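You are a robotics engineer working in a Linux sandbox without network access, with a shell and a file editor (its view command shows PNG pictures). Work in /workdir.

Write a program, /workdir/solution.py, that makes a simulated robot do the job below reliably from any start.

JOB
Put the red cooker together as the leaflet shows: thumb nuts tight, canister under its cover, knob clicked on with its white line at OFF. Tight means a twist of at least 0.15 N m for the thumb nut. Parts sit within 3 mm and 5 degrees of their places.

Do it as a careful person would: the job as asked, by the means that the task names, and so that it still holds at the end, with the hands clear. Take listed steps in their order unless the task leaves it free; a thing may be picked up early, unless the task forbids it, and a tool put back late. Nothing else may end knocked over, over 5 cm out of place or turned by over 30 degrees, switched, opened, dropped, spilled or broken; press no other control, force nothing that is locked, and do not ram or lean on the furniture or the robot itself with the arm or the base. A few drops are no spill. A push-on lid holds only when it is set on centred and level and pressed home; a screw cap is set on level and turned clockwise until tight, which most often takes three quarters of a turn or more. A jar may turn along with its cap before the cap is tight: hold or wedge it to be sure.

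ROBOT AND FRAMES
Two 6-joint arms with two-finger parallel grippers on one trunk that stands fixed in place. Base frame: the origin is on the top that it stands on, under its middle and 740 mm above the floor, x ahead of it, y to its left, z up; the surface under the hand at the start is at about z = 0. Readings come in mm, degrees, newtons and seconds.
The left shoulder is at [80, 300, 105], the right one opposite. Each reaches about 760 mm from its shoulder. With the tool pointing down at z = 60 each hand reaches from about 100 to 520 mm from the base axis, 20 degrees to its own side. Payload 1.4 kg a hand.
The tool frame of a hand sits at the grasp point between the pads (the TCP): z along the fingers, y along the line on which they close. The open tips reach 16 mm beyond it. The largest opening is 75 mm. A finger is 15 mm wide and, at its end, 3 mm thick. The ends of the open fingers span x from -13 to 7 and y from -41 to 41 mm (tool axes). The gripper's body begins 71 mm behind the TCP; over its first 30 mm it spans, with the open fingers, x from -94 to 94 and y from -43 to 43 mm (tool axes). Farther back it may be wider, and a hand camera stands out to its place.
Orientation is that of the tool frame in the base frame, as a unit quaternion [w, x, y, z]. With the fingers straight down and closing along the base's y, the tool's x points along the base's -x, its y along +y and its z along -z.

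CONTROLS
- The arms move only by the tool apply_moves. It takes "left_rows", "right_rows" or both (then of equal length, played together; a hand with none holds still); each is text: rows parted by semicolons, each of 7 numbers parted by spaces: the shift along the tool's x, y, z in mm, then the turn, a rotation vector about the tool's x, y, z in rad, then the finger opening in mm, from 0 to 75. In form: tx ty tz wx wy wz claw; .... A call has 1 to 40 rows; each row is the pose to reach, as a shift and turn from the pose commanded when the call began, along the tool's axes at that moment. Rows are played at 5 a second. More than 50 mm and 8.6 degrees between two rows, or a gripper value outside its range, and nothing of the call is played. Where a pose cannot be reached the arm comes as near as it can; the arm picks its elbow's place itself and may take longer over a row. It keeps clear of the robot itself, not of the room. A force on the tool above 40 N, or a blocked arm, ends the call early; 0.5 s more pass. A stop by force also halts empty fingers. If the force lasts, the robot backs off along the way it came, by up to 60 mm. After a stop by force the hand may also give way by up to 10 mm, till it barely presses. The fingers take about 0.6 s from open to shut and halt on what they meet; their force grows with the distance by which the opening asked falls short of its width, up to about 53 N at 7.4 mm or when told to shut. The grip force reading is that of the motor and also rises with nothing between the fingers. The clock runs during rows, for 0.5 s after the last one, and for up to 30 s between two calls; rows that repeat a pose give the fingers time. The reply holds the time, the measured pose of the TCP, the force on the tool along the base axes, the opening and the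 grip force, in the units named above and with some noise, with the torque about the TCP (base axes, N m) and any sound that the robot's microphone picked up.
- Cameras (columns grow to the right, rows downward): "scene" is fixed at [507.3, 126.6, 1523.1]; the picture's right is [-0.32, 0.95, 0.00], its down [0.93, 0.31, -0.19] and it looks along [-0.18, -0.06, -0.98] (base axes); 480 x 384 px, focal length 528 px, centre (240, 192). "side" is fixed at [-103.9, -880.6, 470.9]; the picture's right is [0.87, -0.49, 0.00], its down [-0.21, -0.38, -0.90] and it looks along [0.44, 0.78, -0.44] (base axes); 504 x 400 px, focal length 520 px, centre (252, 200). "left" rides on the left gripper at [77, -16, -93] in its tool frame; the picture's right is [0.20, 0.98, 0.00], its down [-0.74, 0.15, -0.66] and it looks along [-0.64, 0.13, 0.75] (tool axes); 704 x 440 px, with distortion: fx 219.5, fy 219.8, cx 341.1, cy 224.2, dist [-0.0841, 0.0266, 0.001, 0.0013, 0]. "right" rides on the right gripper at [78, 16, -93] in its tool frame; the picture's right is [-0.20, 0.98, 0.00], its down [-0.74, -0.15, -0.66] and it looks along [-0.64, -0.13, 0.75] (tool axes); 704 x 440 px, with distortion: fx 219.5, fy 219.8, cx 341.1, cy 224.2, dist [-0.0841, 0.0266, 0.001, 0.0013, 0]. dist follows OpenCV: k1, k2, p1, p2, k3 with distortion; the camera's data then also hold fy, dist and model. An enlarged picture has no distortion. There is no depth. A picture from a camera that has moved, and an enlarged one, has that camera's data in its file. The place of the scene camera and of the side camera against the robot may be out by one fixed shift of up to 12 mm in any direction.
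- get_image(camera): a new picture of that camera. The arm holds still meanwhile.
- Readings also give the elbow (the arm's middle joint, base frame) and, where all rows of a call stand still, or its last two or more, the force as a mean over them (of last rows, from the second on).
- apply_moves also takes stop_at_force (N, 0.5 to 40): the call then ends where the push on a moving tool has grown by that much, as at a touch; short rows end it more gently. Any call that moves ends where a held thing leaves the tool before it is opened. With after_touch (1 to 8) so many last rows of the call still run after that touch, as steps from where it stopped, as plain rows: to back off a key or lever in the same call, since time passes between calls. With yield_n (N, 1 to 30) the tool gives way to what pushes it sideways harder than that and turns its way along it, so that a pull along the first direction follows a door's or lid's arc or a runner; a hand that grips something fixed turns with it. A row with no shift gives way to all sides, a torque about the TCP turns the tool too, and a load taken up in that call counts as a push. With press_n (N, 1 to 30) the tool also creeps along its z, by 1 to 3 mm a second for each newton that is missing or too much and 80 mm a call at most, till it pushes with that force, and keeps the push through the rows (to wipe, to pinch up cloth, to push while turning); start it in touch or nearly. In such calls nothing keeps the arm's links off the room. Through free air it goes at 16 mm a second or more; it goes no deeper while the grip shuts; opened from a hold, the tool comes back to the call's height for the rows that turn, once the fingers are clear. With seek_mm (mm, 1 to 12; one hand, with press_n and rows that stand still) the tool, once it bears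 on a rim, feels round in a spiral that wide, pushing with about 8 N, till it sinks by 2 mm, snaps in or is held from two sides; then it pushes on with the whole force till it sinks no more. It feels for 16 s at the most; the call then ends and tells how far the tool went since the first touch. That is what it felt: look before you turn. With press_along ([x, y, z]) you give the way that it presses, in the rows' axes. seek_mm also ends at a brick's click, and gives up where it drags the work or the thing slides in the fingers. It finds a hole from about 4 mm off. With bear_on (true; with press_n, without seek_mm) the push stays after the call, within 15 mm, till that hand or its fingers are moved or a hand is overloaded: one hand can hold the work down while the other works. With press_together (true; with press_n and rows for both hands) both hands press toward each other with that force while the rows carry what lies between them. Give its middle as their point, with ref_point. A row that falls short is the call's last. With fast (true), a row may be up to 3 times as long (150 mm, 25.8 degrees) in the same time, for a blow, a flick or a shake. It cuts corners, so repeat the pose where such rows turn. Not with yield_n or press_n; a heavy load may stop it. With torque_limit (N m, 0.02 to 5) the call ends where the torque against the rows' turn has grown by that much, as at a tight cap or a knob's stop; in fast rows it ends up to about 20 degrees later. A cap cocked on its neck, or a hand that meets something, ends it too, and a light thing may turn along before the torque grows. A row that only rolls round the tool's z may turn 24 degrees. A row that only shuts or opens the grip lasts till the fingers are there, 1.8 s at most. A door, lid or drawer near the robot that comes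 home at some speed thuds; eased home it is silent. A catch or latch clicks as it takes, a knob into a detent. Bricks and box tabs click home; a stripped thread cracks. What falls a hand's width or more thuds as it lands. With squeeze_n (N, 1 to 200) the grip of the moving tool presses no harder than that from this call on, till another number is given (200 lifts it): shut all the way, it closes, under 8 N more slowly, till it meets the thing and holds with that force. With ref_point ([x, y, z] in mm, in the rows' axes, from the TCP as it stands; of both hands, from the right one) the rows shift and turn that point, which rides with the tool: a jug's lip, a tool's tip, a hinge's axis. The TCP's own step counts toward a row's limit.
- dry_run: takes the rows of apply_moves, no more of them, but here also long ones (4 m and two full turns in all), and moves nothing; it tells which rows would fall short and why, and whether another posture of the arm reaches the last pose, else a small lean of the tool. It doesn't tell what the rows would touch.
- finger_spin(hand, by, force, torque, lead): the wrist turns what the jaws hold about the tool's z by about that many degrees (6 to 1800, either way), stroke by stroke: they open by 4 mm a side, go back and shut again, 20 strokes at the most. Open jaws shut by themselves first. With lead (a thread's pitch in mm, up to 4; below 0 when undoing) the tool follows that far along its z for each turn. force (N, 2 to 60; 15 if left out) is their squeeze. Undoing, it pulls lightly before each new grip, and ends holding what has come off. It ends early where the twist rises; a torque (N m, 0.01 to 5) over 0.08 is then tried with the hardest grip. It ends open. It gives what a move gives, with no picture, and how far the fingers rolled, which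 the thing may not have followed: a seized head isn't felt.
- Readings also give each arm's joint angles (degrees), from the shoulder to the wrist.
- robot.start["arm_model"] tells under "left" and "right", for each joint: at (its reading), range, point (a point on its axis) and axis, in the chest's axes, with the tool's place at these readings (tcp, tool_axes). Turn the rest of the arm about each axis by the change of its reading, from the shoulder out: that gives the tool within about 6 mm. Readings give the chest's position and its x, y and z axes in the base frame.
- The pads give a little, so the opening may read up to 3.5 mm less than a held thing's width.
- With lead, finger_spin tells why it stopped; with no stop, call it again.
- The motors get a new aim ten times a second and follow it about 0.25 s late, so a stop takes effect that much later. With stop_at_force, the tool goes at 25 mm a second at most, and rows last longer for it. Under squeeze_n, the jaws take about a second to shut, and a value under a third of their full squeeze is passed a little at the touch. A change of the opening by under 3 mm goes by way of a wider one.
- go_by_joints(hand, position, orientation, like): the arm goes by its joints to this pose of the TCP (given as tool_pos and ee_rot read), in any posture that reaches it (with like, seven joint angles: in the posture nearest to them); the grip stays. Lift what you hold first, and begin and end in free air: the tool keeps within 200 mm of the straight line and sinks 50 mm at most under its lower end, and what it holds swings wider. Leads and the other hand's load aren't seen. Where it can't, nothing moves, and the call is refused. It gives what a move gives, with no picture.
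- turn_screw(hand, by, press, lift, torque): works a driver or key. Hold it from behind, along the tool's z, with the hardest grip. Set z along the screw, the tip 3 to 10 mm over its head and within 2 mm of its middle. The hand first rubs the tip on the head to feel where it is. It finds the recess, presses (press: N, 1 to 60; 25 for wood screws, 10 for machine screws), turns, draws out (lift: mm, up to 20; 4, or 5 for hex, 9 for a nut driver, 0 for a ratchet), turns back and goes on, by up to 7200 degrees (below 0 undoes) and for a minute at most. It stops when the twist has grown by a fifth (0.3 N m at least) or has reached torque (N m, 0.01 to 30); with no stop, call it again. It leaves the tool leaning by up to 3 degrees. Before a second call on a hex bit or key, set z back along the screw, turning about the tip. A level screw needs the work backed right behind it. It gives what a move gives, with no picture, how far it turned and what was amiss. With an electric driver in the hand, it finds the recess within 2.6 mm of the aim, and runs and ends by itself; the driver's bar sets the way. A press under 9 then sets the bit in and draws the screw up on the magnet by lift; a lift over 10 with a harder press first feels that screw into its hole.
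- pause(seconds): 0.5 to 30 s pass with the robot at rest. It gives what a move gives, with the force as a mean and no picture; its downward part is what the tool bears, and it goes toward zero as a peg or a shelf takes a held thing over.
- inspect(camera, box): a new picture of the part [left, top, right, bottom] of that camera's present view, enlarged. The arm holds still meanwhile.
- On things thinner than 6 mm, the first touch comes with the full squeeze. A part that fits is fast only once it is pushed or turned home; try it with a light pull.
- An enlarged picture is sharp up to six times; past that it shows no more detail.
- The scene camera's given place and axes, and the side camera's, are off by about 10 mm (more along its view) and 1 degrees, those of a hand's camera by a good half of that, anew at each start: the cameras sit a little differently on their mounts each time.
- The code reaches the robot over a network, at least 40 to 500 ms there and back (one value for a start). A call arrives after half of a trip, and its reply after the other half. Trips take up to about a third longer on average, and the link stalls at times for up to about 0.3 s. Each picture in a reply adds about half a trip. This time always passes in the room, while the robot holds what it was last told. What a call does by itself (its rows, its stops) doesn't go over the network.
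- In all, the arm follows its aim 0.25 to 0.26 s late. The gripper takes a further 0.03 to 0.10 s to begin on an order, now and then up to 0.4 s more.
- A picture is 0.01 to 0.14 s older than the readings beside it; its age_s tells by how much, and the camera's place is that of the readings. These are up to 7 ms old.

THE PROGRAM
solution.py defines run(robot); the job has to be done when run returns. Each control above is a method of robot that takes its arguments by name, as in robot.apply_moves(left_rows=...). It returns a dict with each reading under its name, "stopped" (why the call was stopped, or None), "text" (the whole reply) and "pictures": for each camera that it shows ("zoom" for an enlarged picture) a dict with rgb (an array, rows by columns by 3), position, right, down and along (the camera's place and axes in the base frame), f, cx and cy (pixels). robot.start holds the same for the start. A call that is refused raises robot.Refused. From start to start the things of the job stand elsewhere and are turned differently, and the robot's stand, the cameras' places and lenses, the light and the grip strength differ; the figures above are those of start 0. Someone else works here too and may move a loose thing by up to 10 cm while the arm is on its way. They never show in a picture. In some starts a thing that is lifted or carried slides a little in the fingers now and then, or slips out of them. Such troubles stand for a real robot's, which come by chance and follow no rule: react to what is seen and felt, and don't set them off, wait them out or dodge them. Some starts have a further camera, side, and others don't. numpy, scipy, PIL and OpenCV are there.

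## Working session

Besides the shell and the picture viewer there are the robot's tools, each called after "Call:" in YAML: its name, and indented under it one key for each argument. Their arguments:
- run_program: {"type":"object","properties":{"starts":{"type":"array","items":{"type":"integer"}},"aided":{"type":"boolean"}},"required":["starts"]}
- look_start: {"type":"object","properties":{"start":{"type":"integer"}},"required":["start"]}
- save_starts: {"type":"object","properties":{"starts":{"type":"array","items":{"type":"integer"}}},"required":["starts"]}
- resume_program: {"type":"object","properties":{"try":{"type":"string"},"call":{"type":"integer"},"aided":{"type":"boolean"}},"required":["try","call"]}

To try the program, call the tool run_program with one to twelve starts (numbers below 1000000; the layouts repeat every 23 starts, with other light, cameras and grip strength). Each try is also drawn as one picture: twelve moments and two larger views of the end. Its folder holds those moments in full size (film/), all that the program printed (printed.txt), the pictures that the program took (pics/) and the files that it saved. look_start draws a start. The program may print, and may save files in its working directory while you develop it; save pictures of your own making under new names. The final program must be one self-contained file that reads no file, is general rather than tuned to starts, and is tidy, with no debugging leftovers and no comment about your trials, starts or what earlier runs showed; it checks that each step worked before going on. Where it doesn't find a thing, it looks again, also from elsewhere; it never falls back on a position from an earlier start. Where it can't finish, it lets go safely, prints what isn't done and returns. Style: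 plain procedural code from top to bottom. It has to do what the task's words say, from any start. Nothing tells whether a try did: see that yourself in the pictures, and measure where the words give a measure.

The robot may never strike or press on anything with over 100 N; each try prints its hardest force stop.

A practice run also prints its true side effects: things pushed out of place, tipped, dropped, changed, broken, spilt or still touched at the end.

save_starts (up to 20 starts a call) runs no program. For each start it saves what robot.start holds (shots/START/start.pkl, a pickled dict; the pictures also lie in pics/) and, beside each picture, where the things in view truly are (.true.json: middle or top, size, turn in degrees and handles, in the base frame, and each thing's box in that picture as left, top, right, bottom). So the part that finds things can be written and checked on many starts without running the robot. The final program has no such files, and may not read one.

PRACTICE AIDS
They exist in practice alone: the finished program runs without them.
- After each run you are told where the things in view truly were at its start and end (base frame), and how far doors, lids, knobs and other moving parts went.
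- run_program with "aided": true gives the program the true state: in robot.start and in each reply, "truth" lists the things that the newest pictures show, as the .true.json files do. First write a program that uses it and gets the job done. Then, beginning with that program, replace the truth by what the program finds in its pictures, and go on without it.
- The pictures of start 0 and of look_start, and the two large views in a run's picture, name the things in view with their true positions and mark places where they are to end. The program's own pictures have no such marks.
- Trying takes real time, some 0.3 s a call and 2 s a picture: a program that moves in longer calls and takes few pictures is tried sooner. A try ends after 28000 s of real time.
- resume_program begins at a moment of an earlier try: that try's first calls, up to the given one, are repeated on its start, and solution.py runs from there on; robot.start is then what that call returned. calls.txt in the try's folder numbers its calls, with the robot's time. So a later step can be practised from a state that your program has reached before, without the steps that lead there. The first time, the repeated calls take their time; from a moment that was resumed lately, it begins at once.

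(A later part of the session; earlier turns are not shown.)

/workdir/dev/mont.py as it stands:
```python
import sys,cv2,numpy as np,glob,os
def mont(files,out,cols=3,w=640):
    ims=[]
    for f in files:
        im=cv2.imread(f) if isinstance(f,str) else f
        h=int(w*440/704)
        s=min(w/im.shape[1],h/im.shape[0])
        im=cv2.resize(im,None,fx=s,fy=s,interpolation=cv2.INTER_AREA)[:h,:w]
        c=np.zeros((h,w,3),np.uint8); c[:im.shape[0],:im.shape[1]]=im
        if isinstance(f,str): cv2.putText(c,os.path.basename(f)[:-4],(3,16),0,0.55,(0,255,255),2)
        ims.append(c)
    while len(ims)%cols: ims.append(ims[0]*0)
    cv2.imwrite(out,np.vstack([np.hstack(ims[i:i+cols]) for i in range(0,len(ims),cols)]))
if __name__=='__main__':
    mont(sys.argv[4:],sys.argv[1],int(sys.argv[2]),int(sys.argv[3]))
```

```bash
cd /workdir && cat src/f_move.py src/g_look.py
```

```text
# ---------------------------------------------------------------- moving

TUCKED = np.array([-15.0, 85, 65, 90])


def ask(control, **arguments):
    """Call a control of the robot and take in its readings."""
    try:
        reply = getattr(cell.robot, control)(**arguments)
    except cell.robot.Refused as refusal:
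        raise Setback(f'{control} was refused: {refusal}') from None
    take_readings(reply)
    return reply


def read_pose(reply, arm):
    T = shift(*reply[arm.name + '_tool_pos'])
    T[:3, :3] = Rotation.from_quat(np.roll(reply[arm.name + '_ee_rot'], -1)).as_matrix()
    return T


def take_readings(reply):
    cell.reply = reply
    for arm in cell.arms:
        arm.read = joints_for(arm.side, read_pose(reply, arm))


def finger_gap(arm):
    return cell.reply[arm.name + '_finger_gap']


def push_on(arm):
    return cell.reply[arm.name + '_force'][2]


def start_afresh(arm):
    arm.aim, arm.want, arm.sag, arm.in_step = arm.read, arm.read, np.zeros(6), False


def play(arm, aims, pace=30.0, **options):
    """Lead the motors through these joint angles, by about pace mm a row. False if the arm was held up."""
    rows, degrees = [arm.aim], 16 if options.get('fast') else min(7.5, pace / 2)
    for aim in aims:
        poses = [links(arm.side, q)[-1] for q in np.linspace(rows[-1], aim, 7)]
        steps = [inv(a) @ b for a, b in zip(poses, poses[1:])]
        count = 6 * max(max(norm(D[:3, 3]) / pace, angle_of(D) / degrees) for D in steps)
        rows += list(np.linspace(rows[-1], aim, int(count) + 2)[1:])
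    rows = rows[1:] + rows[-1:]
    for first in range(0, len(rows), 40):
        back = inv(links(arm.side, arm.aim)[-1])
        text = '; '.join(' '.join(f'{v:.5f}' for v in (*to_twist(back @ links(arm.side, q)[-1]), arm.gap))
                         for q in rows[first:first + 40])
        reply = ask('apply_moves', **{arm.name + '_rows': text}, **options)
        arm.aim = rows[first:first + 40][-1]
        if reply['stopped'] or 'out of reach' in reply['text']:
            start_afresh(arm)
            return False
    return True


def follow(arm, path, pace=30.0, **options):
    """Go through these readings of the joints, allowing for the sag so far."""
    arm.want = path[-1]
    return play(arm, np.clip(np.array(path) + arm.sag, LOWEST + 0.5, HIGHEST - 0.5), pace, **options)


def straight(arm, goal, pace):
    """Joint angles along the straight line to the goal."""
    start = pose_at(arm, arm.want)
    way = to_twist(inv(start) @ goal)
    count = int(max(norm(way[:3]), 2 * np.degrees(norm(way[3:]))) / (0.7 * pace)) + 1
    path = joints_at(arm, np.array([start @ from_twist(way * k / count) for k in range(1, count + 1)]))
    if leeway(path[-1]).min() < -1:
        raise Setback('the pose is out of reach')
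    return path


def glide(arm, goal, pace=8.0, **options):
    """Go straight to a tool pose. Gives the way from where the tool came to rest to the goal."""
    if not follow(arm, straight(arm, goal, pace), pace, **options):
        raise Setback(f'the {arm.name} arm was held up')
    return goal[:3, 3] - tool(arm)[:3, 3]


def make_up(arm, miss):
    """From now on aim farther by this way, with the three big joints."""
    J = np.array([(pose_at(arm, arm.read + 0.01 * e) - tool(arm))[:3, 3] for e in np.eye(6)[:3]]).T * 100
    arm.sag = arm.sag + np.r_[np.linalg.solve(J.T @ J + 0.02 * np.eye(3), J.T @ miss), 0, 0, 0]


def learn_sag(arm, gain):
    arm.sag = np.clip(arm.sag + gain * (arm.want - arm.read), -6, 6)


def settle(arm, goal):
    """Go to a tool pose in free air, and learn how far each joint sags there."""
    for _ in range(3):
        miss = glide(arm, goal, 12)
        if norm(miss) < 2.5 and abs(arm.want - arm.read).max() < 1:
            break
        learn_sag(arm, 0.8)


def swoop(arm, goal, tolerance):
    """Come down onto a pose again and again by the same loop, so that the joints' friction acts alike, until it is met."""
    aside = turn(2, -arm.side * arm.read[0])[:3, 1]
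    loop_poses = [shift(*(s * aside + h * UP)) @ goal for s, h in ((0, 4), (3, 8), (3, 8), (1, 6), (0, 4), (0, 2), (0, 0))]
    for _ in range(5):
        if not follow(arm, joints_at(arm, np.array(loop_poses)), 10):
            raise Setback(f'the {arm.name} arm was held up')
        miss = (goal @ arm.grip - tool(arm) @ arm.grip)[:3, 3]
        if norm(miss[:2]) < tolerance and abs(miss[2]) < 1.3 and angle_of(inv(goal) @ tool(arm)) < 0.7:
            break
        learn_sag(arm, 0.85)


def set_gap(arm, gap, **options):
    arm.gap = float(np.clip(gap, 0, 75))
    play(arm, [arm.aim] * 3, **options)


def above(arm, T, height):
    """Joint angles with the tool so high above a pose, leaning outward no more than it must."""
    bearing = np.degrees(np.arctan2(T[1, 3] - 300 * arm.side, T[0, 3] - 60))
    pivot = shift(*T[:3, 3]) @ turn(2, bearing)
    choices = joints_at(arm, np.array([shift(z=height) @ pivot @ turn(1, -lean) @ inv(pivot) @ T for lean in range(0, 60, 2)]))
    best = choices[np.argmax(np.minimum(leeway(choices).min(1), 3))]
    return np.clip(best, LOWEST + 2, HIGHEST - 2)


def hover(arm, T, height):
    """Joint angles about so high above a pose, and farther out if the hand needs room from its own arm."""
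    outward = unit(np.r_[T[0, 3] - 60, T[1, 3] - 300 * arm.side, 0])
    choices = [above(arm, shift(*out * outward) @ T, height) for out in (0, 10, 20, 30, 45)]
    hand, packed = bulk(arm), obstacles()
    return max(choices, key=lambda q: min(*room(arm, q, hand, packed), 8))


def route(arm, goal, margin):
    """The lowest way to the goal by the joints that keeps the margin from everything, else the clearest.

    Also gives by how much it falls short of the margin.
    """
    hand, packed, start, random = bulk(arm), obstacles(), arm.read, np.random.default_rng(0)
    ends = np.array([pose_at(arm, q) for q in (start, goal)])
    slack = np.array([room(arm, q, hand, packed) for q in (start, goal)])

    def way_out(k, height, tuck, stray):
        up = above(arm, ends[k], height) if height and ends[k][2, 2] < -0.5 else (start, goal)[k]
        out = up + np.r_[0, tuck * (TUCKED - up[1:5]), 0] + random.normal(0, stray, 6) * [1, 1, 1, 1, 1, 2]
        return [up, np.clip(out, LOWEST + 2, HIGHEST - 2) if stray else out]

    def judge(path, to_beat):
        verdict = (False, 0.0)
        for q in np.concatenate([np.linspace(a, b, int(abs(b - a).max() / 4) + 2)[1:] for a, b in zip([start] + path, path)]):
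            rooms, away = room(arm, q, hand, packed), norm(ends[:, :3, 3] - pose_at(arm, q)[:3, 3])
            wanted = np.minimum([margin, 8], (slack - 2 + 0.3 * away[:, None]).min(0))
            verdict = bool((rooms < np.minimum(slack.min(0), 6) - 4).any()), max(verdict[1], *(wanted - rooms))
            if verdict >= to_beat:
                break
        return verdict

    plain = [(0, 0, 0), (40, 0, 0), (80, 0, 0), (120, 0, 0), (50, 0.3, 0), (50, 0.6, 0), (50, 1, 0), (0, 0.5, 0), (0, 1, 0)]
    best, best_path = (True, 0.0), None
    for count, style in enumerate(plain + list(random.uniform([0, 0, 4], [60, 0.8, 14], (300, 3)))):
        path = [start, *way_out(0, *style), *way_out(1, *style)[::-1], goal]
        path = [b for a, b in zip(path, path[1:]) if abs(b - a).max() > 1e-6] or [goal]
        verdict = judge(path, best)
        if verdict < best:
            best, best_path = verdict, path
        if best <= (False, 0 if count < len(plain) - 1 else margin * (0.3 + count / 200)):
            break
    if best_path is None:
        raise Setback(f'the {arm.name} arm has no clear way')
    return best_path, best[1]


def travel(arm, goal, margin=20.0):
    """Go to joint angles through free air. Out there, bring the record of the motors' aim back in step."""
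    path, shortfall = route(arm, goal, margin)
    if not follow(arm, path, 22 if arm.held or shortfall > margin / 3 else 36):
        raise Setback(f'the {arm.name} arm was held up')
    if not arm.in_step:
        T = links(arm.side, arm.aim)[-1]
        ask('go_by_joints', hand=arm.name, position=T[:3, 3].tolist(),
            orientation=np.roll(Rotation.from_matrix(T[:3, :3]).as_quat(), 1).tolist())
        arm.in_step = True


def park(arm, bearings=(-45, -25)):
    """Fold the arm away, at the first of the bearings where there is room."""
    hand, packed = bulk(arm), obstacles()
    arm.parked = folded(next((b for b in bearings if min(room(arm, folded(b), hand, packed)) > 20), 0))
    if abs(arm.parked - arm.read).max() > 8:
        travel(arm, arm.parked)


# ---------------------------------------------------------------- looking

def eye_of(arm):
    """The true pose of a hand's camera or, with no arm, of the scene camera."""
    return tool(arm) @ arm.mount if arm else cell.scene


def eye_for(view):
    """Where a picture was taken from, by what is known now."""
    return pose_at(view.arm, view.read) @ view.arm.mount if view.arm else cell.scene


def picture_of(arm, box):
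    """An enlarged picture, with the camera's true pose and with the pieces of the robot that screen its view."""
    reply = cell.robot.inspect(camera=arm.name if arm else 'scene', box=[int(v) for v in box])
    view = make_view(reply['pictures']['zoom'])
    if arm:
        arm.read = view.read = joints_for(arm.side, view.T @ inv(arm.given_mount))
        view.screens = hulls_at(finger_hulls(finger_gap(arm)), inv(arm.mount))
    else:
        limbs = [balls for a in cell.arms for balls in body_at(a, a.read, hand_balls(a.side, a.gap))]
        view.screens = hulls_at(merge(*map(wrapped, limbs)), inv(cell.scene))
    view.arm, view.T = arm, eye_of(arm)
    return view


def snap(arm, points, border=0.0):
    """A picture that takes in the points and a border of so many mm round them."""
    lens = cell.lenses[arm.name if arm else 'scene']
    size = np.array(lens['rgb'].shape[1::-1])
    seen = carry(inv(eye_of(arm)), points)
    rays = np.concatenate([(seen[:, :2] + b) / np.maximum(seen[:, 2:], 20) for b in (border, -border)])
    rays = np.clip(rays, [-1.7, -1.1], [1.7, 0.55 if arm else 1.1])
    k1, k2 = lens.get('dist', np.zeros(2))[:2]
    square = (rays ** 2).sum(1, keepdims=True)
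    pixels = np.clip([lens['cx'], lens['cy']] + lens['f'] * rays * (1 + k1 * square + k2 * square ** 2), 0, size)
    half = size / 2 * max((np.ptp(pixels, axis=0) / size).max(), 0.2)
    middle = np.clip((pixels.min(0) + pixels.max(0)) / 2, half, size - half)
    return picture_of(arm, np.r_[middle - half, middle + half])


def blockers_in(view, things=()):
    hulls = list(view.screens)
    for thing in things:
        held = view.arm and view.arm.held is thing
        hulls += hulls_at(thing.kind.shape, inv(view.arm.mount) @ view.arm.grip if held else inv(view.T) @ thing.T, 1.0)
    return hulls


def sight(view, m, guesses, reach, trust, behind=(), keep=5):
    """Fit a model within reach mm of any of the guesses. Gives its best pose, how well that matches, and how firmly."""
    blockers = blockers_in(view, behind)
    guesses = [inv(view.T) @ T for T in guesses]
    pixels = min(reach * view.f / max(carry(guesses[0], m.points.mean(0))[2], 100), 130)
    starts = [(score, T, guess) for guess in guesses for score, T in slide(view, m, guess, pixels, blockers, 2)]
    starts = sorted(starts, key=lambda start: -start[0])[:keep] + [(0, guesses[0], guesses[0])]
    fits = []
    for _, T, guess in starts:
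        T, firmness = refine(view, m, T, (14, 9, 5, 3, 2) if pixels > 20 else (7, 4, 3, 2), blockers, guess, trust)
        score, length = match(view, m, T, blockers)
        fits.append(Record(score=score, length=length, T=view.T @ T, seen=T, firmness=firmness))
    return max(fits, key=lambda fit: fit.score)


def showing(kind, T):
    """A part's model at rest. An upright prong has its foot hidden in a socket."""
    return portion(kind.shape, lambda points: points[:, 2] > PRONG.entry) if on_edge(kind, T) else kind.shape


def by_holes(view, T, behind=()):
    """The pan's pose, or that pose after a quarter turn if its two holes show there."""
    holes = portion(PAN.shape, lambda points: abs(points[:, :2]).min(1) > 50)
    holes = portion(holes, lambda points: abs(points[:, :2]).max(1) < 70)
    here, across = [sight(view, holes, [T @ D], 2, stiffness(1, 0.3), behind, keep=1).score for D in (EYE, ACROSS)]
    return T @ ACROSS if across > max(here + 0.1, 0.35) else T


def over_cooker(point):
    return cell.cooker and (abs(carry(inv(cell.cooker.T), point) - COOKER.middle)[:2] < [158, 120]).all()


def mounted():
    return [thing for thing in cell.things if thing.place is not None]


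def loose(kind):
    return [thing for thing in cell.things if thing.kind is kind and thing.place is None]


def holder_of(kind, seat):
    return next((thing for thing in mounted() if thing.kind is kind and norm((thing.place - seat)[:3, 3]) < 20), None)


def assembly():
    return merge(COOKER.shape, *[moved(thing.kind.shape, thing.place) for thing in mounted()])


def set_cooker(T):
    cell.cooker.T = T
    for thing in mounted():
        thing.T = T @ thing.place


# ---------------------------------------------------------------- calibration

def find_fingers(arm):
    """Work out where the camera sits on the hand from how it sees the fingers."""
    m = finger_edges(finger_gap(arm))
    view = snap(arm, carry(tool(arm), m.points), 12)
    view.screens = []
    guesses = [view.T @ shift(z=depth) @ inv(arm.mount) for depth in range(-18, 19, 3)]
    return sight(view, m, guesses, 14, stiffness(6, 0.4), keep=8)


def weigh(fit, mm, degrees):
    """The square root of a fit's information matrix, allowing for a further error of so many mm and degrees."""
    spread = np.linalg.inv(fit.firmness + stiffness(50, 10)) + np.linalg.inv(stiffness(mm, degrees))
    return np.linalg.cholesky(np.linalg.inv(spread)).T


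def adjust(sightings):
    """Find the cooker's pose, the arms' errors and the cameras' poses that agree best with the sightings."""
    first = cell.cooker.T
    spread = np.r_[100, 100, 20, 12, 12, 20, [0.02] * 3, np.tile(np.repeat([0.8, 3, 4, 0.4, 0.004], 3), 2)]
    roots = [weigh(fit, 1, 0.3) if view.arm else weigh(fit, (2, 2, 6), (3, 3, 0.3)) for view, fit in sightings]

    def misses(x, weights):
        v = x * spread
        set_cooker(shift(*first[:2, 3] + v[:2]) @ turn(2, yaw_of(first) + v[2]))
        cell.scene = cell.given_scene @ from_twist(v[3:9])
        for arm, own in zip(cell.arms, (v[9:24], v[24:])):
            arm.offsets, arm.mount = own[:6], from_twist(own[9:]) @ arm.seen_mount
            arm.drift = own[6:9] + (links(arm.side, READY)[-1] - links(arm.side, READY + arm.offsets)[-1])[:3, 3]
        return np.concatenate([x] + [weight * root @ to_twist(inv(eye_for(view) @ fit.seen) @ cell.cooker.T)
                                     for (view, fit), root, weight in zip(sightings, roots, weights)])

    x, even = np.zeros(len(spread)), np.ones(len(sightings))
    weights = even
    for _ in range(4):
        x = least_squares(misses, x, method='lm', ftol=1e-3, args=(weights,)).x
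        weights = 1 / np.hypot(1, norm(misses(x, even)[len(x):].reshape(-1, 6)) / 4)


def lookouts(arm, points, count):
    """Postures, as unlike each other as can be, from which a hand's camera sees most of the points."""
    random = np.random.default_rng(0)
    packed, hand, screen = obstacles(), bulk(arm), hulls_at(finger_hulls(75), inv(arm.mount))
    x, y = points.mean(0)[:2] - [60, 300 * arm.side]
    bearing = -arm.side * np.degrees(np.arctan2(y, x))
    found = []
    for q in random.uniform([bearing - 25, -25, 35, 45, 70, -100], [bearing + 25, 55, 115, 83, 110, 100], (4000, 6)):
        T = pose_at(arm, q)
        if 150 < T[2, 3] < 260 and T[2, 2] < -0.6:
            seen = carry(inv(T @ arm.mount), points)
            inside = (abs(seen[:, 0]) < 1.2 * seen[:, 2]) & (abs(seen[:, 1] + 0.25 * seen[:, 2]) < 0.7 * seen[:, 2])
            share = np.mean(inside & ~hidden(screen, seen, np.zeros(3)))
            if share > 0.3 and leeway(q).min() > 3 and min(np.subtract(room(arm, q, hand, packed), [50, 20])) > 0:
                found.append((share - norm(seen).mean() / 1500, q))
    found = np.array([q for _, q in sorted(found, key=lambda f: -f[0])[:8 * count]])
    chosen = list(found[:1])
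    while 0 < len(chosen) < min(count, len(found)):
        chosen.append(found[norm((found[:, None] - chosen) * [1, 1, 1, 1, 2, 0.4]).min(1).argmax()])
    return chosen


def calibrate_mount(arm):
    """Look at the fingers against several backgrounds until two views agree."""
    fits = []
    for q in lookouts(arm, carry(cell.cooker.T, COOKER.shape.points[::10]), 5):
        travel(arm, q, 40)
        fits.append(find_fingers(arm))
        best = max(fits, key=lambda fit: fit.score)
        if sum(norm(fit.seen[:3, 3] - best.seen[:3, 3]) < 1.2 for fit in fits) > 1:
            break
    arm.mount = arm.seen_mount = inv(best.seen)


def calibrate(arm, sightings):
    """Learn the arm's errors from views of the cooker, searching less widely as the views come to agree."""
    calibrate_mount(arm)
    views = []
    for q in lookouts(arm, carry(cell.cooker.T, COOKER.shape.points[::10]), 7):
        travel(arm, q, 40)
        ask('pause', seconds=0.5)
        views.append(snap(arm, carry(cell.cooker.T, COOKER.corners), 30))
    random, centre = np.random.default_rng(0), shift(*COOKER.middle)
    fits, doubt = [Record(score=0.0)] * len(views), 1.0
    for _ in range(7):
        for k, view in enumerate(views):
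            view.T = eye_for(view)
            swings = random.normal(0, doubt, (int(50 * doubt), 6)) * [15, 15, 12, 0.05, 0.05, 0.05]
            guesses = [cell.cooker.T @ centre @ from_twist(v) @ inv(centre) for v in (np.zeros(6), *swings)]
            fit = sight(view, COOKER.shape, guesses, 45 * doubt, stiffness(30, 6))
            fit = sight(view, COOKER.shape, [fit.T], 4, stiffness(10, 2), keep=1)
            fits[k], view.slopes = max(fits[k], fit, key=lambda f: f.score), {}
        least = max(0.42, (0.75 + 0.15 * doubt) * sorted(fit.score for fit in fits)[-2])
        good = [(view, fit) for view, fit in zip(views, fits) if fit.score > least]
        adjust(sightings + good)
        doubt *= 0.35 if len(good) > 1 else 1
        if doubt < 0.1:
            return sightings + good
    raise Setback(f'the {arm.name} hand camera does not make out the cooker')
```

```bash
cd /workdir && cat dev/z_debug.py dev/rg.sh dev/p9.py; dev/rg.sh 026_start53 545 660 | cut -c1-220 | tail -50
```

```text
# ================= dev harness
import pickle, os, io, time, json, traceback, glob
np.set_printoptions(precision=2, suppress=True, linewidth=200)
KN = {'red cooker': COOKER, 'drip pan': PAN, 'thumb nut': NUT, 'burner base': BASE, 'flame ring': RING, 'burner cap': CAP, 'pot prong': PRONG,
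      'control knob': KNOB, 'blue gas canister': CANISTER, 'canister cover': COVER}
KINDS_ = {k.name: k for k in KN.values()}
DEV = Record(log=[], n=0, truth=[], t0=time.time(), ck={}, overlay=True, quiet=False)
def tpose(t):
    k = KN[t['name']]; x, y, z = t['centre']
    if k is COOKER: return shift(x, y) @ turn(2, t['yaw']) @ shift(-46.3)
    return shift(x, y, z) @ turn(2, t['yaw']) @ shift(*-k.middle)
class Pk(pickle.Pickler):
    def persistent_id(self, o):
        if isinstance(o, Record) and hasattr(o, 'paint') and KINDS_.get(o.name) is o: return o.name
        if isinstance(o, Spy): return 'robot'
class Upk(pickle.Unpickler):
    def persistent_load(self, i): return KINDS_.get(i)
import builtins
OUT = io.StringIO()
def print(*a, **k): builtins.print(*a, **k, file=OUT)
def say(*a): print('[%d]' % DEV.n, *a)
class Spy:
    def __init__(s, r): s.r = r; s.start = r.start; s.Refused = r.Refused; s.keep('start', {}, r.start)
    def keep(s, name, kw, r):
        d = {k: v for k, v in r.items() if k != 'pictures'}
        d['pictures'] = {c: {k: v for k, v in p.items() if k != 'rgb'} for c, p in r.get('pictures', {}).items()}
        if r.get('truth'):
            DEV.truth = r['truth']
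        DEV.log.append((DEV.n, name, kw, d, [(a.aim.copy(), a.sag.copy()) for a in getattr(cell, 'arms', [])]))
        if name != 'start':
            odd = [l for l in r.get('text', '').split('\n') if l and not l.startswith(('time_s', 'left_', 'right_', 'chest', 'left joints', 'right joints', 'stops so far'))]
            if (odd or r.get('stopped')) and name != 'inspect': say('!!', name, r.get('stopped'), ' / '.join(odd)[:300])
    def __getattr__(s, name):
        def f(**kw):
            DEV.n += 1; assert time.time() - DEV.t0 < 4500, 'too slow'
            try: r = getattr(s.r, name)(**kw)
            except s.Refused as e:
                say('REFUSED', name, e); DEV.log.append((DEV.n, name, kw, dict(refused=str(e)), [])); raise
            s.keep(name, kw, r); return r
        return f
def tw(T): return to_twist(T) * [1, 1, 1, 57.3, 57.3, 57.3]
_sight = sight
def sight(view, m, guesses, reach, trust, behind=(), keep=5):
    fit = _sight(view, m, guesses, reach, trust, behind, keep)
    who = traceback.extract_stack()[-2].name
    if not DEV.quiet: say('  %s %.2f d' % (who, fit.score), fit.T[:3, 3] - guesses[0][:3, 3], 'a', tw(inv(guesses[0]) @ fit.T)[3:], 'sd', np.sqrt(np.diag(np.linalg.inv(fit.firmness + trust)))[:3])
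    DEV.log.append((DEV.n, 'fit', who, dict(score=fit.score, seen=fit.seen, px=visible_edges(view, m, fit.seen, blockers_in(view, behind)).pixels.astype(np.float32)), []))
    return fit
def traced(name):
    f = globals()[name]
    def g(*a, **k):
        if name == 'plan_step':
            b = io.BytesIO(); Pk(b).dump(vars(cell)); open('ck%04d.pkl' % DEV.n, 'wb').write(b.getvalue())
        r = f(*a, **k)
        if name == 'plan_step' and r.cost < 1e9:
            say('PLAN %s %s cost %.1f' % (a[0].name, r.arm.name, r.cost), 'from', r.start[:3, 3], 'tilt %.0f' % tilt_of(r.start), 'to', r.end[:3, 3], 'seated', r.seated, 'lean %.0f' % np.degrees(np.arcsin(-r.grip[2, 0])), 'w', r.width, 't=%.0f cpu=%.0f' % (time.time() - DEV.t0, time.process_time()))
        if name == 'adjust': say('adjust', cell.cooker.T[:2, 3], '%.1f' % yaw_of(cell.cooker.T), *[np.r_[x.offsets, x.drift].round(1) for x in cell.arms], tw(inv(cell.given_scene) @ cell.scene))
        if name == 'set_gap' and not DEV.quiet: say('  gap', a[1], '->', finger_gap(a[0]), cell.reply[a[0].name + '_grasp_force'])
        if name == 'sink': say('  sink left %.1f' % r, cell.reply[a[0].name + '_force'], (tool(a[0]) - a[1])[:2, 3])
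        if name == 'swoop': say('  swoop', tw(inv(a[1]) @ tool(a[0])))
        if name == 'off_seat' and r[0] < 25: say('  off_seat', r, tw(inv(cell.cooker.T @ a[2]) @ a[1]), [(t['centre'], t['yaw'], t['tilt']) for t in DEV.truth if KN.get(t['name']) is a[0] and norm(t['centre'] - a[1][:3, 3]) < 40])
        if name == 'stroke_range': say('  strokes', r)
        if name == 'twist_on' and DEV.ck.get('tw') != DEV.n: DEV.ck['tw'] = DEV.n; print('%.2f' % r, end=' ')
        if name in ('insert', 'set_down'):
            say('TRUE', [(t['centre'], t['yaw'], t['tilt'], {k: v for k, v in t.items() if k not in ('name', 'centre', 'yaw', 'tilt', 'size', 'foot_top_z')}) for t in DEV.truth if KN.get(t['name']) is a[0].thing.kind or t['name'] == 'red cooker'])
        return r
    globals()[name] = g
for _n in ('plan_step', 'adjust', 'set_gap', 'insert', 'set_down', 'sink', 'swoop', 'off_seat', 'stroke_range', 'twist_on'): traced(_n)
_search = search
def search(arm, kinds, on_cooker=False):
    n = len(cell.things); _search(arm, kinds, on_cooker)
    def err(th):
        ts = [t for t in DEV.truth if KN.get(t['name']) is th.kind]
        if not ts: return '?'
        t = min(ts, key=lambda t: norm(t['centre'] - middle_of(th)))
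        return '%.0f' % norm(t['centre'] - middle_of(th)) + ('/y%.0f' % wrap(yaw_of(th.T) - t['yaw'], th.kind.period) if th.kind.period > ROUND else '') + ('/t%.0f:%.0f' % (tilt_of(th.T), t['tilt']) if max(t['tilt'], tilt_of(th.T)) > 4 else '')
    say('SEARCH', arm and arm.name, ' '.join(t.kind.name.split()[-1] + ' ' + err(t) for t in cell.things[n:]), '| missing', [k.name for k in kinds if missing(k)])
class Setback(Exception):
    def __init__(s, text): say('SETBACK', text); super().__init__(text); DEV.ck['sb'] = DEV.ck.get('sb', 0) + 1; assert DEV.ck['sb'] < 8, 'too many setbacks'
_run = run
def run(robot):
    try:
        if RESUME:
            DEV.n = RESUME[1]
            vars(cell).update(Upk(open('/workdir/runs/%s/ck%04d.pkl' % tuple(RESUME), 'rb')).load()); cell.robot = Spy(robot)
            cell.berth = 3
            for a in cell.arms: vars(a).update({**vars(make_arm(a.name, a.side)), **vars(a)})
            globals().update(wake=lambda r: None, get_ready=lambda: None)
            if 'experiment' in globals(): return experiment()
        _run(Spy(robot))
    except Exception:
        print(traceback.format_exc())
    finally:
        say('END t=%.0f cpu=%.0f' % (time.time() - DEV.t0, time.process_time()))
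        open('dev.txt', 'w').write(OUT.getvalue())
        pickle.dump(DEV.log, open('log.pkl', 'wb'))
#!/bin/bash
# rg.sh run_start from to [pattern]
awk -v a=$2 -v b=$3 'match($0,/\[[0-9]+\] /){n=substr($0,RSTART+1,RLENGTH-3)+0} n>=a && n<=b' /workdir/runs/$1/dev.txt | grep -E "${4:-.}" | sed -E 's/ sd \[.*//; s/(\.[0-9])[0-9]([] ])/\1\2/2g; s/ +/ /g; s/\[ /[/g; s/ \]/]/g' | cut -c1-${W:-170}
from dv import *
import time
def show(run,n,kind):
    restore(run,n)
    for cell.berth in 3,-1,-5:
        t=time.time(); p=plan_step(kind,dict((k.name,s) for k,s in STEPS)[kind.name])
        print(run,cell.berth,p.cost,'%.0fs'%(time.time()-t),p.cost<1e9 and (p.arm.name,p.width,p.seated,joints_at(p.arm,p.start@p.grip),np.degrees(np.arcsin(-p.grip[2,0])).round(),p.end[:3,3],angle_of(p.tipped).round(),room(p.arm,joints_at(p.arm,p.start@p.grip),hand_balls(p.arm.side,p.width+20),obstacles([p.thing]),True)))
        if p.cost<1e9: break
if __name__=='__main__':
    show('023_start37',407,RING); show('023_start37',421,RING); show('023_start32',205,NUT)
[608] identify 0.22 d [-10.9 -20.1 -2.5] a [-4.2 -1.6 0.2]
[609] identify 0.16 d [-17.0 10.5 -3.0] a [-2.5 7.8 -3.]
[610] identify 0.19 d [10.4 -8.5 2.9] a [-0.4 -3.6 -0.0]
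[611] identify 0.18 d [-15.2 -2.2 -4.4] a [3.3 -6.1 0.5]
[612] identify 0.18 d [-14.4 -1.7 -3.5] a [1.9 1.9 0.1]
[613] identify 0.15 d [14.2 -16.5 4.6] a [-1.0 2.1 -0.0]
[613] SEARCH left | missing ['burner cap']
[616] identify 0.21 d [-8.7 18.5 -3.2] a [6.1 0.3 -0.4]
[617] identify 0.22 d [-1.7 -9.2 4.0] a [-1.8 4.1 0.0]
[618] identify 0.12 d [19.1 8.0 5.6] a [-1.6 -6.0 -0.0]
[619] identify 0.13 d [-2.6 15.9 -1.0] a [1.9 0.6 -0.]
[620] identify 0.07 d [25.2 8.4 3.6] a [1.1 -0.3 0.0]
[620] SEARCH left | missing ['burner cap']
[623] identify 0.12 d [24.7 1.2 3.9] a [2.6 2.1 0.0]
[623] SEARCH left | missing ['burner cap']
[626] identify 0.16 d [-13.5 -19.0 -3.9] a [4.8 6.0 -0.3]
[626] SEARCH left | missing ['burner cap']
[629] identify 0.12 d [13.5 -0.1 1.5] a [-4.3 9.6 0.0]
[630] identify 0.15 d [19.8 11.1 0.2] a [-2.1 10.4 0.0]
[631] identify 0.16 d [-2.9 6.1 0.3] a [4.9 4.2 -0.0]
[631] SEARCH left | missing ['burner cap']
[634] SEARCH right | missing ['burner cap']
[637] identify 0.22 d [9.0 13.7 2.4] a [4.9 3.7 0.0]
[638] identify 0.19 d [14.9 26.1 7.4] a [6.5 -4.1 -0.0]
[639] identify 0.08 d [19.3 17.6 4.8] a [-0.5 -4.0 -0.0]
[640] identify 0.17 d [17.4 23.9 8.1] a [4.1 -4.3 0.0]
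[641] identify 0.11 d [-1.9 1.2 -1.0] a [8.2 15.8 -0.0]
[641] SEARCH right | missing ['burner cap']
[644] identify 0.56 d [1.2 9.8 0.5] a [4.9 -1.2 -4.1]
[644] SEARCH right cap 15 | missing []
[644] PLAN burner cap left cost 3.9 from [178.78 280.7 4.5] tilt 0 to [388.2 274.1 86.5] seated True lean -20 w 58 t=1999 cpu=205
[647] look_at 0.93 d [0.3 11.5 -7.0] a [9.0 -13.3 0.1]
[647] look_at 0.92 d [-0.8 0.8 -0.4] a [-0.2 0.3 -0.]
[647] SETBACK no hand can bring the burner cap to its place
Setback: no hand can bring the burner cap to its place.
[649] gap 82.9 -> 74.9 0.0
[652] follow_cooker 0.58 d [3.2 -0.1 -0.2] a [0.2 0.3 -0.0]
[652] follow_cooker 0.58 d [3.2 -0.1 -0.2] a [0.1 0.4 19.9]
[653] SEARCH None | missing []
[654] SEARCH None | missing []
[654] SETBACK no hand can bring the burner cap to its place
Setback: no hand can bring the burner cap to its place.
[656] follow_cooker 0.58 d [3.2 -0.2 -0.2] a [0.2 0.3 -0.0]
[656] follow_cooker 0.58 d [3.2 -0.1 -0.2] a [0.1 0.4 19.9]
[657] SEARCH None | missing []
[658] SEARCH None | missing []
[658] SETBACK no hand can bring the burner cap to its place
Setback: no hand can bring the burner cap to its place.
[660] follow_cooker 0.58 d [3.2 -0.2 -0.2] a [0.2 0.3 -0.0]
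[660] follow_cooker 0.58 d [3.2 -0.2 -0.2] a [0.1 0.4 19.9]
```

```bash
cd /workdir && dev/rg.sh 026_start53 0 560 'SEARCH|PLAN|adjust' | cut -c1-250 | tail -42;  dev/rg.sh 026_start65 0 560 'SEARCH|PLAN' | cut -c1-250; cat dev/dv.py
```

```text
[6] SEARCH None cooker 37/y0 | missing []
[34] adjust [399.07 275.9] -91.9 [0. -0. 0. -0. -0. 0. -0. -0. 0.] [-0.1 0.9 -0.4 -5.8 -1.5 -0.8 -26.2 -3.3 3.1] [-3.7 3.4 6.5 -0.7 -0.7 -0.0]
[34] adjust [399.5 275.87] -91.9 [0. -0. 0. 0. -0. 0. -0. -0. 0.] [-0.1 0.9 -0.4 -5.9 -1.4 -0.8 -26.2 -3.3 2.7] [-3.6 3.3 6.7 -0.7 -0.6 -0.0]
[34] adjust [399.5 275.87] -91.9 [0. -0. 0. -0. 0. 0. 0. 0. -0.] [-0.1 0.9 -0.4 -5.9 -1.4 -0.8 -26.2 -3.3 2.7] [-3.6 3.3 6.7 -0.7 -0.6 -0.0]
[60] adjust [399.84 274.3] -92.0 [-0.2 -0.5 0.3 -2.2 0.4 -2.4 -7.8 -2.7 0.6] [-0.1 0.9 -0.4 -5.8 -1.4 -0.8 -26.3 -4.3 2.5] [-3.5 3.3 6.7 -0.7 -0.6 0.0]
[60] adjust [400.76 274.] -92.1 [-0.5 -0.5 0.2 -2.3 0.1 -2.7 -8.3 -3.9 0.1] [-0.3 0.8 -0.4 -5.8 -1.4 -0.8 -26.6 -3.9 2.4] [-3.6 3.1 7.0 -0.7 -0.6 0.1]
[60] adjust [400.75 273.8] -92.1 [-0.5 -0.3 0.1 -2.2 0.1 -2.8 -8. -3.7 0.6] [-0.3 0.8 -0.4 -5.8 -1.4 -0.8 -26.6 -4. 2.4] [-3.6 3.1 7.0 -0.7 -0.6 0.1]
[86] SEARCH None pan 3/y0 cover 22/y1 canister 2/y1 ring 5 nut 5 nut 6 prong 5/y0 prong 5/y0 prong 5/y0 prong 5/y1 knob 6/y-0/t0:16 base 4 | missing ['burner cap']
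[97] SEARCH None | missing ['burner cap']
[108] SEARCH None | missing ['burner cap']
[108] PLAN drip pan left cost 1.0 from [443.44 627.6 10.2] tilt 0 to [400.7 273.8 60.] seated True lean 0 w 2 t=743 cpu=118
[141] PLAN thumb nut left cost 2.2 from [408.85 -196.3 3.9] tilt 0 to [337.7 338.5 63.] seated True lean 35 w 26 t=809 cpu=126
[275] SEARCH None | missing []
[276] SEARCH None | missing []
[276] PLAN thumb nut left cost 0.0 from [331.57 340.2 63.] tilt 0 to [331.5 340.2 63.] seated True lean 10 w 26 t=1178 cpu=138
[298] PLAN thumb nut right cost 2.0 from [430.67 -307.1 3.4] tilt 0 to [130. -134.5 4.] seated False lean 5 w 26 t=1229 cpu=146
[323] PLAN thumb nut left cost 0.0 from [130.65 -135.6 -0.5] tilt 1 to [450.2 211.4 63.] seated True lean 10 w 26 t=1272 cpu=149
[484] PLAN burner base left cost 0.1 from [125.35 683.0 3.9] tilt 0 to [388.9 273.9 63.] seated True lean 5 w 56 t=1688 cpu=166
[519] PLAN flame ring left cost 0.0 from [74.81 545.5 4.1] tilt 0 to [388.0 274.1 81.] seated True lean 10 w 58 t=1781 cpu=177
[6] SEARCH None cooker 17/y-1 | missing []
[87] SEARCH None pan 6/y-0 cover 19/y0 canister 2/y0 nut 5/t0:7 nut 5 cap 7 prong 7/y-0 prong 7/y-0 prong 7/y-0 prong 7/y-0 knob 6/y-179/t110:19 | missing ['flame ring', 
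[92] SEARCH None ring 5/t0:13 base 7 | missing []
[92] PLAN drip pan left cost 1.0 from [451.66 495.7 6.1] tilt 0 to [412.0 171.2 60.] seated True lean 0 w 2 t=672 cpu=117
[128] PLAN thumb nut right cost 2.2 from [488.1 -325.83 4.0] tilt 0 to [130. -146.3 4.] seated False lean 5 w 26 t=768 cpu=129
[157] PLAN thumb nut left cost 0.0 from [127.21 -148.2 -2.2] tilt 0 to [354.3 235.1 63.] seated True lean 5 w 26 t=820 cpu=135
[327] PLAN thumb nut right cost 2.2 from [353.1 -390.36 3.5] tilt 0 to [130. -144.2 4.] seated False lean 5 w 26 t=1176 cpu=155
[351] PLAN thumb nut left cost 0.1 from [129.17 -144.7 -0.9] tilt 1 to [469.6 109.4 63.] seated True lean 15 w 26 t=1219 cpu=160
[461] PLAN burner base left cost 0.0 from [278.57 614.3 3.4] tilt 0 to [411.2 173.8 63.] seated True lean 5 w 56 t=1470 cpu=169
[493] PLAN flame ring left cost 0.0 from [201.92 411.5 6.2] tilt 0 to [411.1 172.1 81.] seated True lean 5 w 58 t=1540 cpu=179
[495] PLAN flame ring left cost 0.4 from [197.73 412.3 5.6] tilt 13 to [411.1 172.1 81.] seated True lean 5 w 58 t=1549 cpu=182
[529] PLAN burner cap left cost 1.0 from [178.38 303.7 3.6] tilt 0 to [410.9 172.5 86.5] seated True lean -10 w 58 t=1615 cpu=190
[560] PLAN pot prong right cost 3.7 from [277.08 -230.1 3.4] tilt 0 to [344.6 173.5 63.] seated True lean 35 w 56.0 t=1674 cpu=200
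import pickle,glob,sys,os
os.environ.setdefault('OPENBLAS_NUM_THREADS','1')
for _f in sorted(glob.glob('/workdir/src/[a-y]_*.py')): exec(compile(open(_f).read(),_f,'exec'))
from mont import mont
np.set_printoptions(precision=2,suppress=True,linewidth=200)
def draw(view,m,T,blockers=(),im=None,col=(0,255,0),s=2):
    if im is None: im=cv2.resize((255*(view.rgb[...,::-1]/255.)**0.7).astype(np.uint8),None,fx=s,fy=s,interpolation=cv2.INTER_CUBIC)
    e=visible_edges(view,m,T,blockers)
    for p in e.pixels: cv2.circle(im,tuple(np.round(((p+.5)*s-.5)*4).astype(int).tolist()),5,col,-1,cv2.LINE_AA,2)
    return im
def load(run): return pickle.load(open(f'/workdir/runs/{run}/log.pkl','rb'))
def truth_pose(L,name,k=0):
    t=[t for t in L[0][2]['truth'] if t['name']==name][k]
    return shift(*t['centre'][:2],t['centre'][2]-t['size'][2]/2 if name!='red cooker' else 0)@turn(2,t['yaw'])
def zooms(L):
    out=[];last=None
    for i,(n,k,r) in enumerate(L):
        if 'left_tool_pos' in r: last=r
        if n=='inspect':
            v=make_view(r['pictures']['zoom']); v.cam=k['camera']; v.r=last; v.i=i; v.box=k['box']; out.append(v)
    return out
def toolpose(r,h):
    q=r[h+'_ee_rot']; T=shift(*r[h+'_tool_pos']); T[:3,:3]=Rotation.from_quat([*q[1:],q[0]]).as_matrix(); return T
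def ortho(view,T,x0,x1,y0,y1,z,s=4,grid=10):
    X,Y=np.meshgrid(np.arange(x0,x1,1/s),np.arange(y1,y0,-1/s))
    px=project(view,carry(T,np.stack([X,Y,X*0+z],-1))).astype(np.float32)
    im=cv2.remap((255*(view.rgb[...,::-1]/255.)**0.7).astype(np.uint8),px,None,cv2.INTER_CUBIC); o=im.copy()
    for x in range(int(np.ceil(x0/grid))*grid,int(x1),grid):
        u=int((x-x0)*s); cv2.line(o,(u,0),(u,9999),(255,255,0),1)
    for y in range(int(np.ceil(y0/grid))*grid,int(y1),grid):
        v=int((y1-y)*s); cv2.line(o,(0,v),(9999,v),(255,255,0),1)
    im=cv2.addWeighted(im,.75,o,.25,0)
    for x in range(int(np.ceil(x0/grid/2))*grid*2,int(x1),grid*2): cv2.putText(im,str(x),(int((x-x0)*s)-8,12),0,.4,(0,255,255),1)
    for y in range(int(np.ceil(y0/grid/2))*grid*2,int(y1),grid*2): cv2.putText(im,str(y),(0,int((y1-y)*s)+4),0,.4,(0,255,255),1)
    return im

def rviews(run):
    """views of a run made with the harness, by call number"""
    run=glob.glob(f'/workdir/runs/{run}')[0]; L=pickle.load(open(run+'/log.pkl','rb'))
    Z=sorted(glob.glob(run+'/pics/*zoom.png'),key=lambda s:int(s.split('/')[-1].split('_')[0])); C=[e[0] for e in L if e[1]=='inspect' and 'refused' not in e[3]]; Z=dict(zip(C,Z[-len(C):]))
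    out={}; last=None
    for e in L:
        if 'left_tool_pos' in e[3]: last=e[3]
        if e[1]=='inspect' and e[0] in Z:
            v=make_view(dict(e[3]['pictures']['zoom'],rgb=cv2.imread(Z[e[0]])[...,::-1])); v.cam=e[2]['camera']; v.r=last; v.state=e[4]; v.n=e[0]; v.given=v.T; v.who=[x[2] for x in L if x[0]==e[0] and x[1]=='fit']; out[e[0]]=v
    return L,out
class Upk(pickle.Unpickler):
    def persistent_load(self,i): return next((k for k in globals().values() if isinstance(k,Record) and getattr(k,'name',0)==i and hasattr(k,'paint')),None)
def restore(run,n=None):
    run=glob.glob(f'/workdir/runs/{run}')[0]; fs=sorted(glob.glob(run+'/ck*.pkl')); fs=[f for f in fs if n is None or int(f[-8:-4])<=n] or fs[:1]
    vars(cell).update(Upk(open(fs[-1],'rb')).load()); cell.berth=3
    for a in cell.arms: vars(a).update({**vars(make_arm(a.name,a.side)),**vars(a)})
def dress(v):
    arm=v.arm=next((a for a in cell.arms if a.name==v.cam),None); v.screens=[]; cell.reply=v.r
    if arm:
        arm.read=v.read=joints_for(arm.side,v.given@inv(arm.given_mount)); v.screens=hulls_at(finger_hulls(finger_gap(arm)),inv(arm.mount))
    v.T=eye_of(arm); return v
def tw(T): return to_twist(T)*[1,1,1,57.3,57.3,57.3]

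def mosaic(run):
    """the 25 scene tiles of a run as one view (cached)"""
    run=os.path.basename(glob.glob(f'/workdir/runs/{run}')[0]); f=f'/workdir/tmp/mos_{run}.pkl'
    if os.path.exists(f): return pickle.load(open(f,'rb'))
    L=pickle.load(open(f'/workdir/runs/{run}/log.pkl','rb')); lens=L[0][3]['pictures']['scene']
    Z=sorted(glob.glob(f'/workdir/runs/{run}/pics/*zoom.png'),key=lambda s:int(s.split('/')[-1].split('_')[0]))
    im=np.zeros((1843,2304,3),np.uint8)
    I=[e for e in L if e[1]=='inspect']; k0=[e[2]['box'] for e in I].index([0,0,100,80])
    for z,e in list(zip(Z,I))[k0:k0+25]:
        p=e[3]['pictures']['zoom']; s=4.8*lens['f']/p['f']
        M=np.array([[s,0,lens['cx']*4.8-.5-s*(p['cx']-.5)],[0,s,lens['cy']*4.8-.5-s*(p['cy']-.5)]])
        cv2.warpAffine(cv2.imread(z)[...,::-1].copy(),M,(2304,1843),im,cv2.INTER_NEAREST,cv2.BORDER_TRANSPARENT)
    out=dict(lens,rgb=im,f=4.8*lens['f'],cx=4.8*lens['cx'],cy=4.8*lens['cy']),L[0][3],[e[3] for e in L if e[0]<I[k0][0] and 'left_tool_pos' in e[3]][-1]
    pickle.dump(out,open(f,'wb')); return out
```

```bash
cd /workdir && dev/rg.sh 026_start55 0 300 'SEARCH|PLAN|adjust|SETB|!!|TRUE' | cut -c1-250 | tail -42
```

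```text
[6] SEARCH None cooker 24/y1 | missing []
[34] adjust [363.11 -28.6] -88.1 [-0. 0. 0. 0. 0. 0. 0. -0. 0.] [0.2 -0.2 -0.2 -3.4 1.2 -4.5 -15.5 5.3 0.7] [-1.8 -5.6 -5.7 1.1 -0.2 0.2]
[34] adjust [363.92 -29.9] -88.2 [0. -0. 0. -0. -0. -0. 0. 0. -0.] [0.2 -0.2 -0.6 -2.8 1.2 -4.5 -14.6 5.2 -0.8] [-1.6 -5.7 -5.7 1.1 -0.2 0.2]
[34] adjust [363.9 -30.09] -88.2 [-0. 0. 0. -0. -0. 0. -0. 0. 0.] [0.2 -0.3 -0.6 -2.7 1.2 -4.4 -14.2 5. -1.5] [-1.6 -5.7 -5.7 1.1 -0.2 0.2]
[60] adjust [366.09 -31.2] -88.5 [0. -0.1 0. -0.4 1.6 1.1 -2.6 -2.6 -0.9] [-0. -0.3 -0.6 -2.7 1.2 -4.4 -13.2 5.3 -1.5] [-1.5 -6.0 -5.4 1.2 -0.1 0.5]
[60] adjust [364.49 -31.0] -88.2 [0.4 0. -0. -0.4 2. 1.7 -2.4 -1.4 -0.3] [0.3 -0.3 -0.6 -2.7 1.2 -4.4 -13.5 4. -1.5] [-1.3 -5.8 -5.7 1.1 -0.1 0.2]
[60] adjust [364.49 -31.0] -88.2 [0.4 0. -0. -0.4 2. 1.7 -2.4 -1.4 -0.3] [0.3 -0.3 -0.6 -2.7 1.2 -4.4 -13.5 4. -1.5] [-1.3 -5.8 -5.7 1.1 -0.1 0.2]
[84] SEARCH None pan 5/y-0 cover 20/y-0 canister 2/y-0 ring 5/t0:14 nut 5 nut 4 cap 5 prong 4/y-0 prong 4/y-0 prong 5/y-0 prong 4/y-0 base 5 | missing ['control knob']
[88] SEARCH None knob 16/y109/t180:26 | missing []
[88] PLAN drip pan left cost 1.0 from [453.76 285.6 4.0] tilt 0 to [364.4 -31.0 60.] seated True lean 0 w 2 t=728 cpu=121
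[124] TRUE [([364.0, -77.0, 42.0], -88.0, 0, {}), ([364.0, -31.0, 71.0], -88.0, 0, {})]
[124] PLAN thumb nut right cost 0.5 from [510.44 -559.9 4.1] tilt 0 to [423.9 -91.0 63.] seated True lean 20 w 26 t=797 cpu=130
[127] PLAN thumb nut right cost 0.9 from [507.1 -558.28 -7.7] tilt 1 to [423.9 -91.0 63.] seated True lean 20 w 26 t=807 cpu=133
[132] SETBACK the thumb nut is not where it was
[142] SEARCH None nut 5 | missing []
[143] SEARCH None | missing []
[143] PLAN thumb nut right cost 0.7 from [510.46 -559.9 4.0] tilt 0 to [423.9 -91.0 63.] seated True lean 25 w 26 t=830 cpu=139
0.09 0.0 0.0 0.1 [233] !! apply_moves stopped in row 10 (right hand): the held thing left the tool; the commanded pose is now the measured one stopped in row 10 (right ha
[233] SETBACK the right arm was held up
[240] SEARCH None | missing []
[241] SEARCH None | missing []
[241] PLAN thumb nut right cost 0.1 from [430.77 -92.4 65.1] tilt 0 to [430.7 -92.4 63.] seated True lean 10 w 26 t=1053 cpu=149
[264] TRUE [([364.0, -78.0, 42.0], -88.0, 0, {}), ([426.0, -92.0, 72.0], -143.0, 0, {}), ([691.0, -371.0, 9.0], 84.0, 0, {})]
[264] SETBACK no hand can bring the thumb nut to its place
[270] SEARCH None | missing []
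[271] SEARCH None | missing []
[271] SETBACK no hand can bring the thumb nut to its place
[274] SEARCH None | missing []
[275] SEARCH None | missing []
[275] SETBACK no hand can bring the thumb nut to its place
[278] SEARCH None | missing []
[279] SEARCH None | missing []
[279] SETBACK no hand can bring the thumb nut to its place
[282] SEARCH None | missing []
[283] SEARCH None | missing []
[283] SETBACK no hand can bring the thumb nut to its place
[286] SEARCH None | missing []
[287] SEARCH None | missing []
[287] SETBACK no hand can bring the thumb nut to its place
 def __init__(s, text): say('SETBACK', text); super().__init__(text); DEV.ck['sb'] = DEV.ck.get('sb', 0) + 1; assert DEV.ck['sb'] < 8, 'too many setbacks'
```

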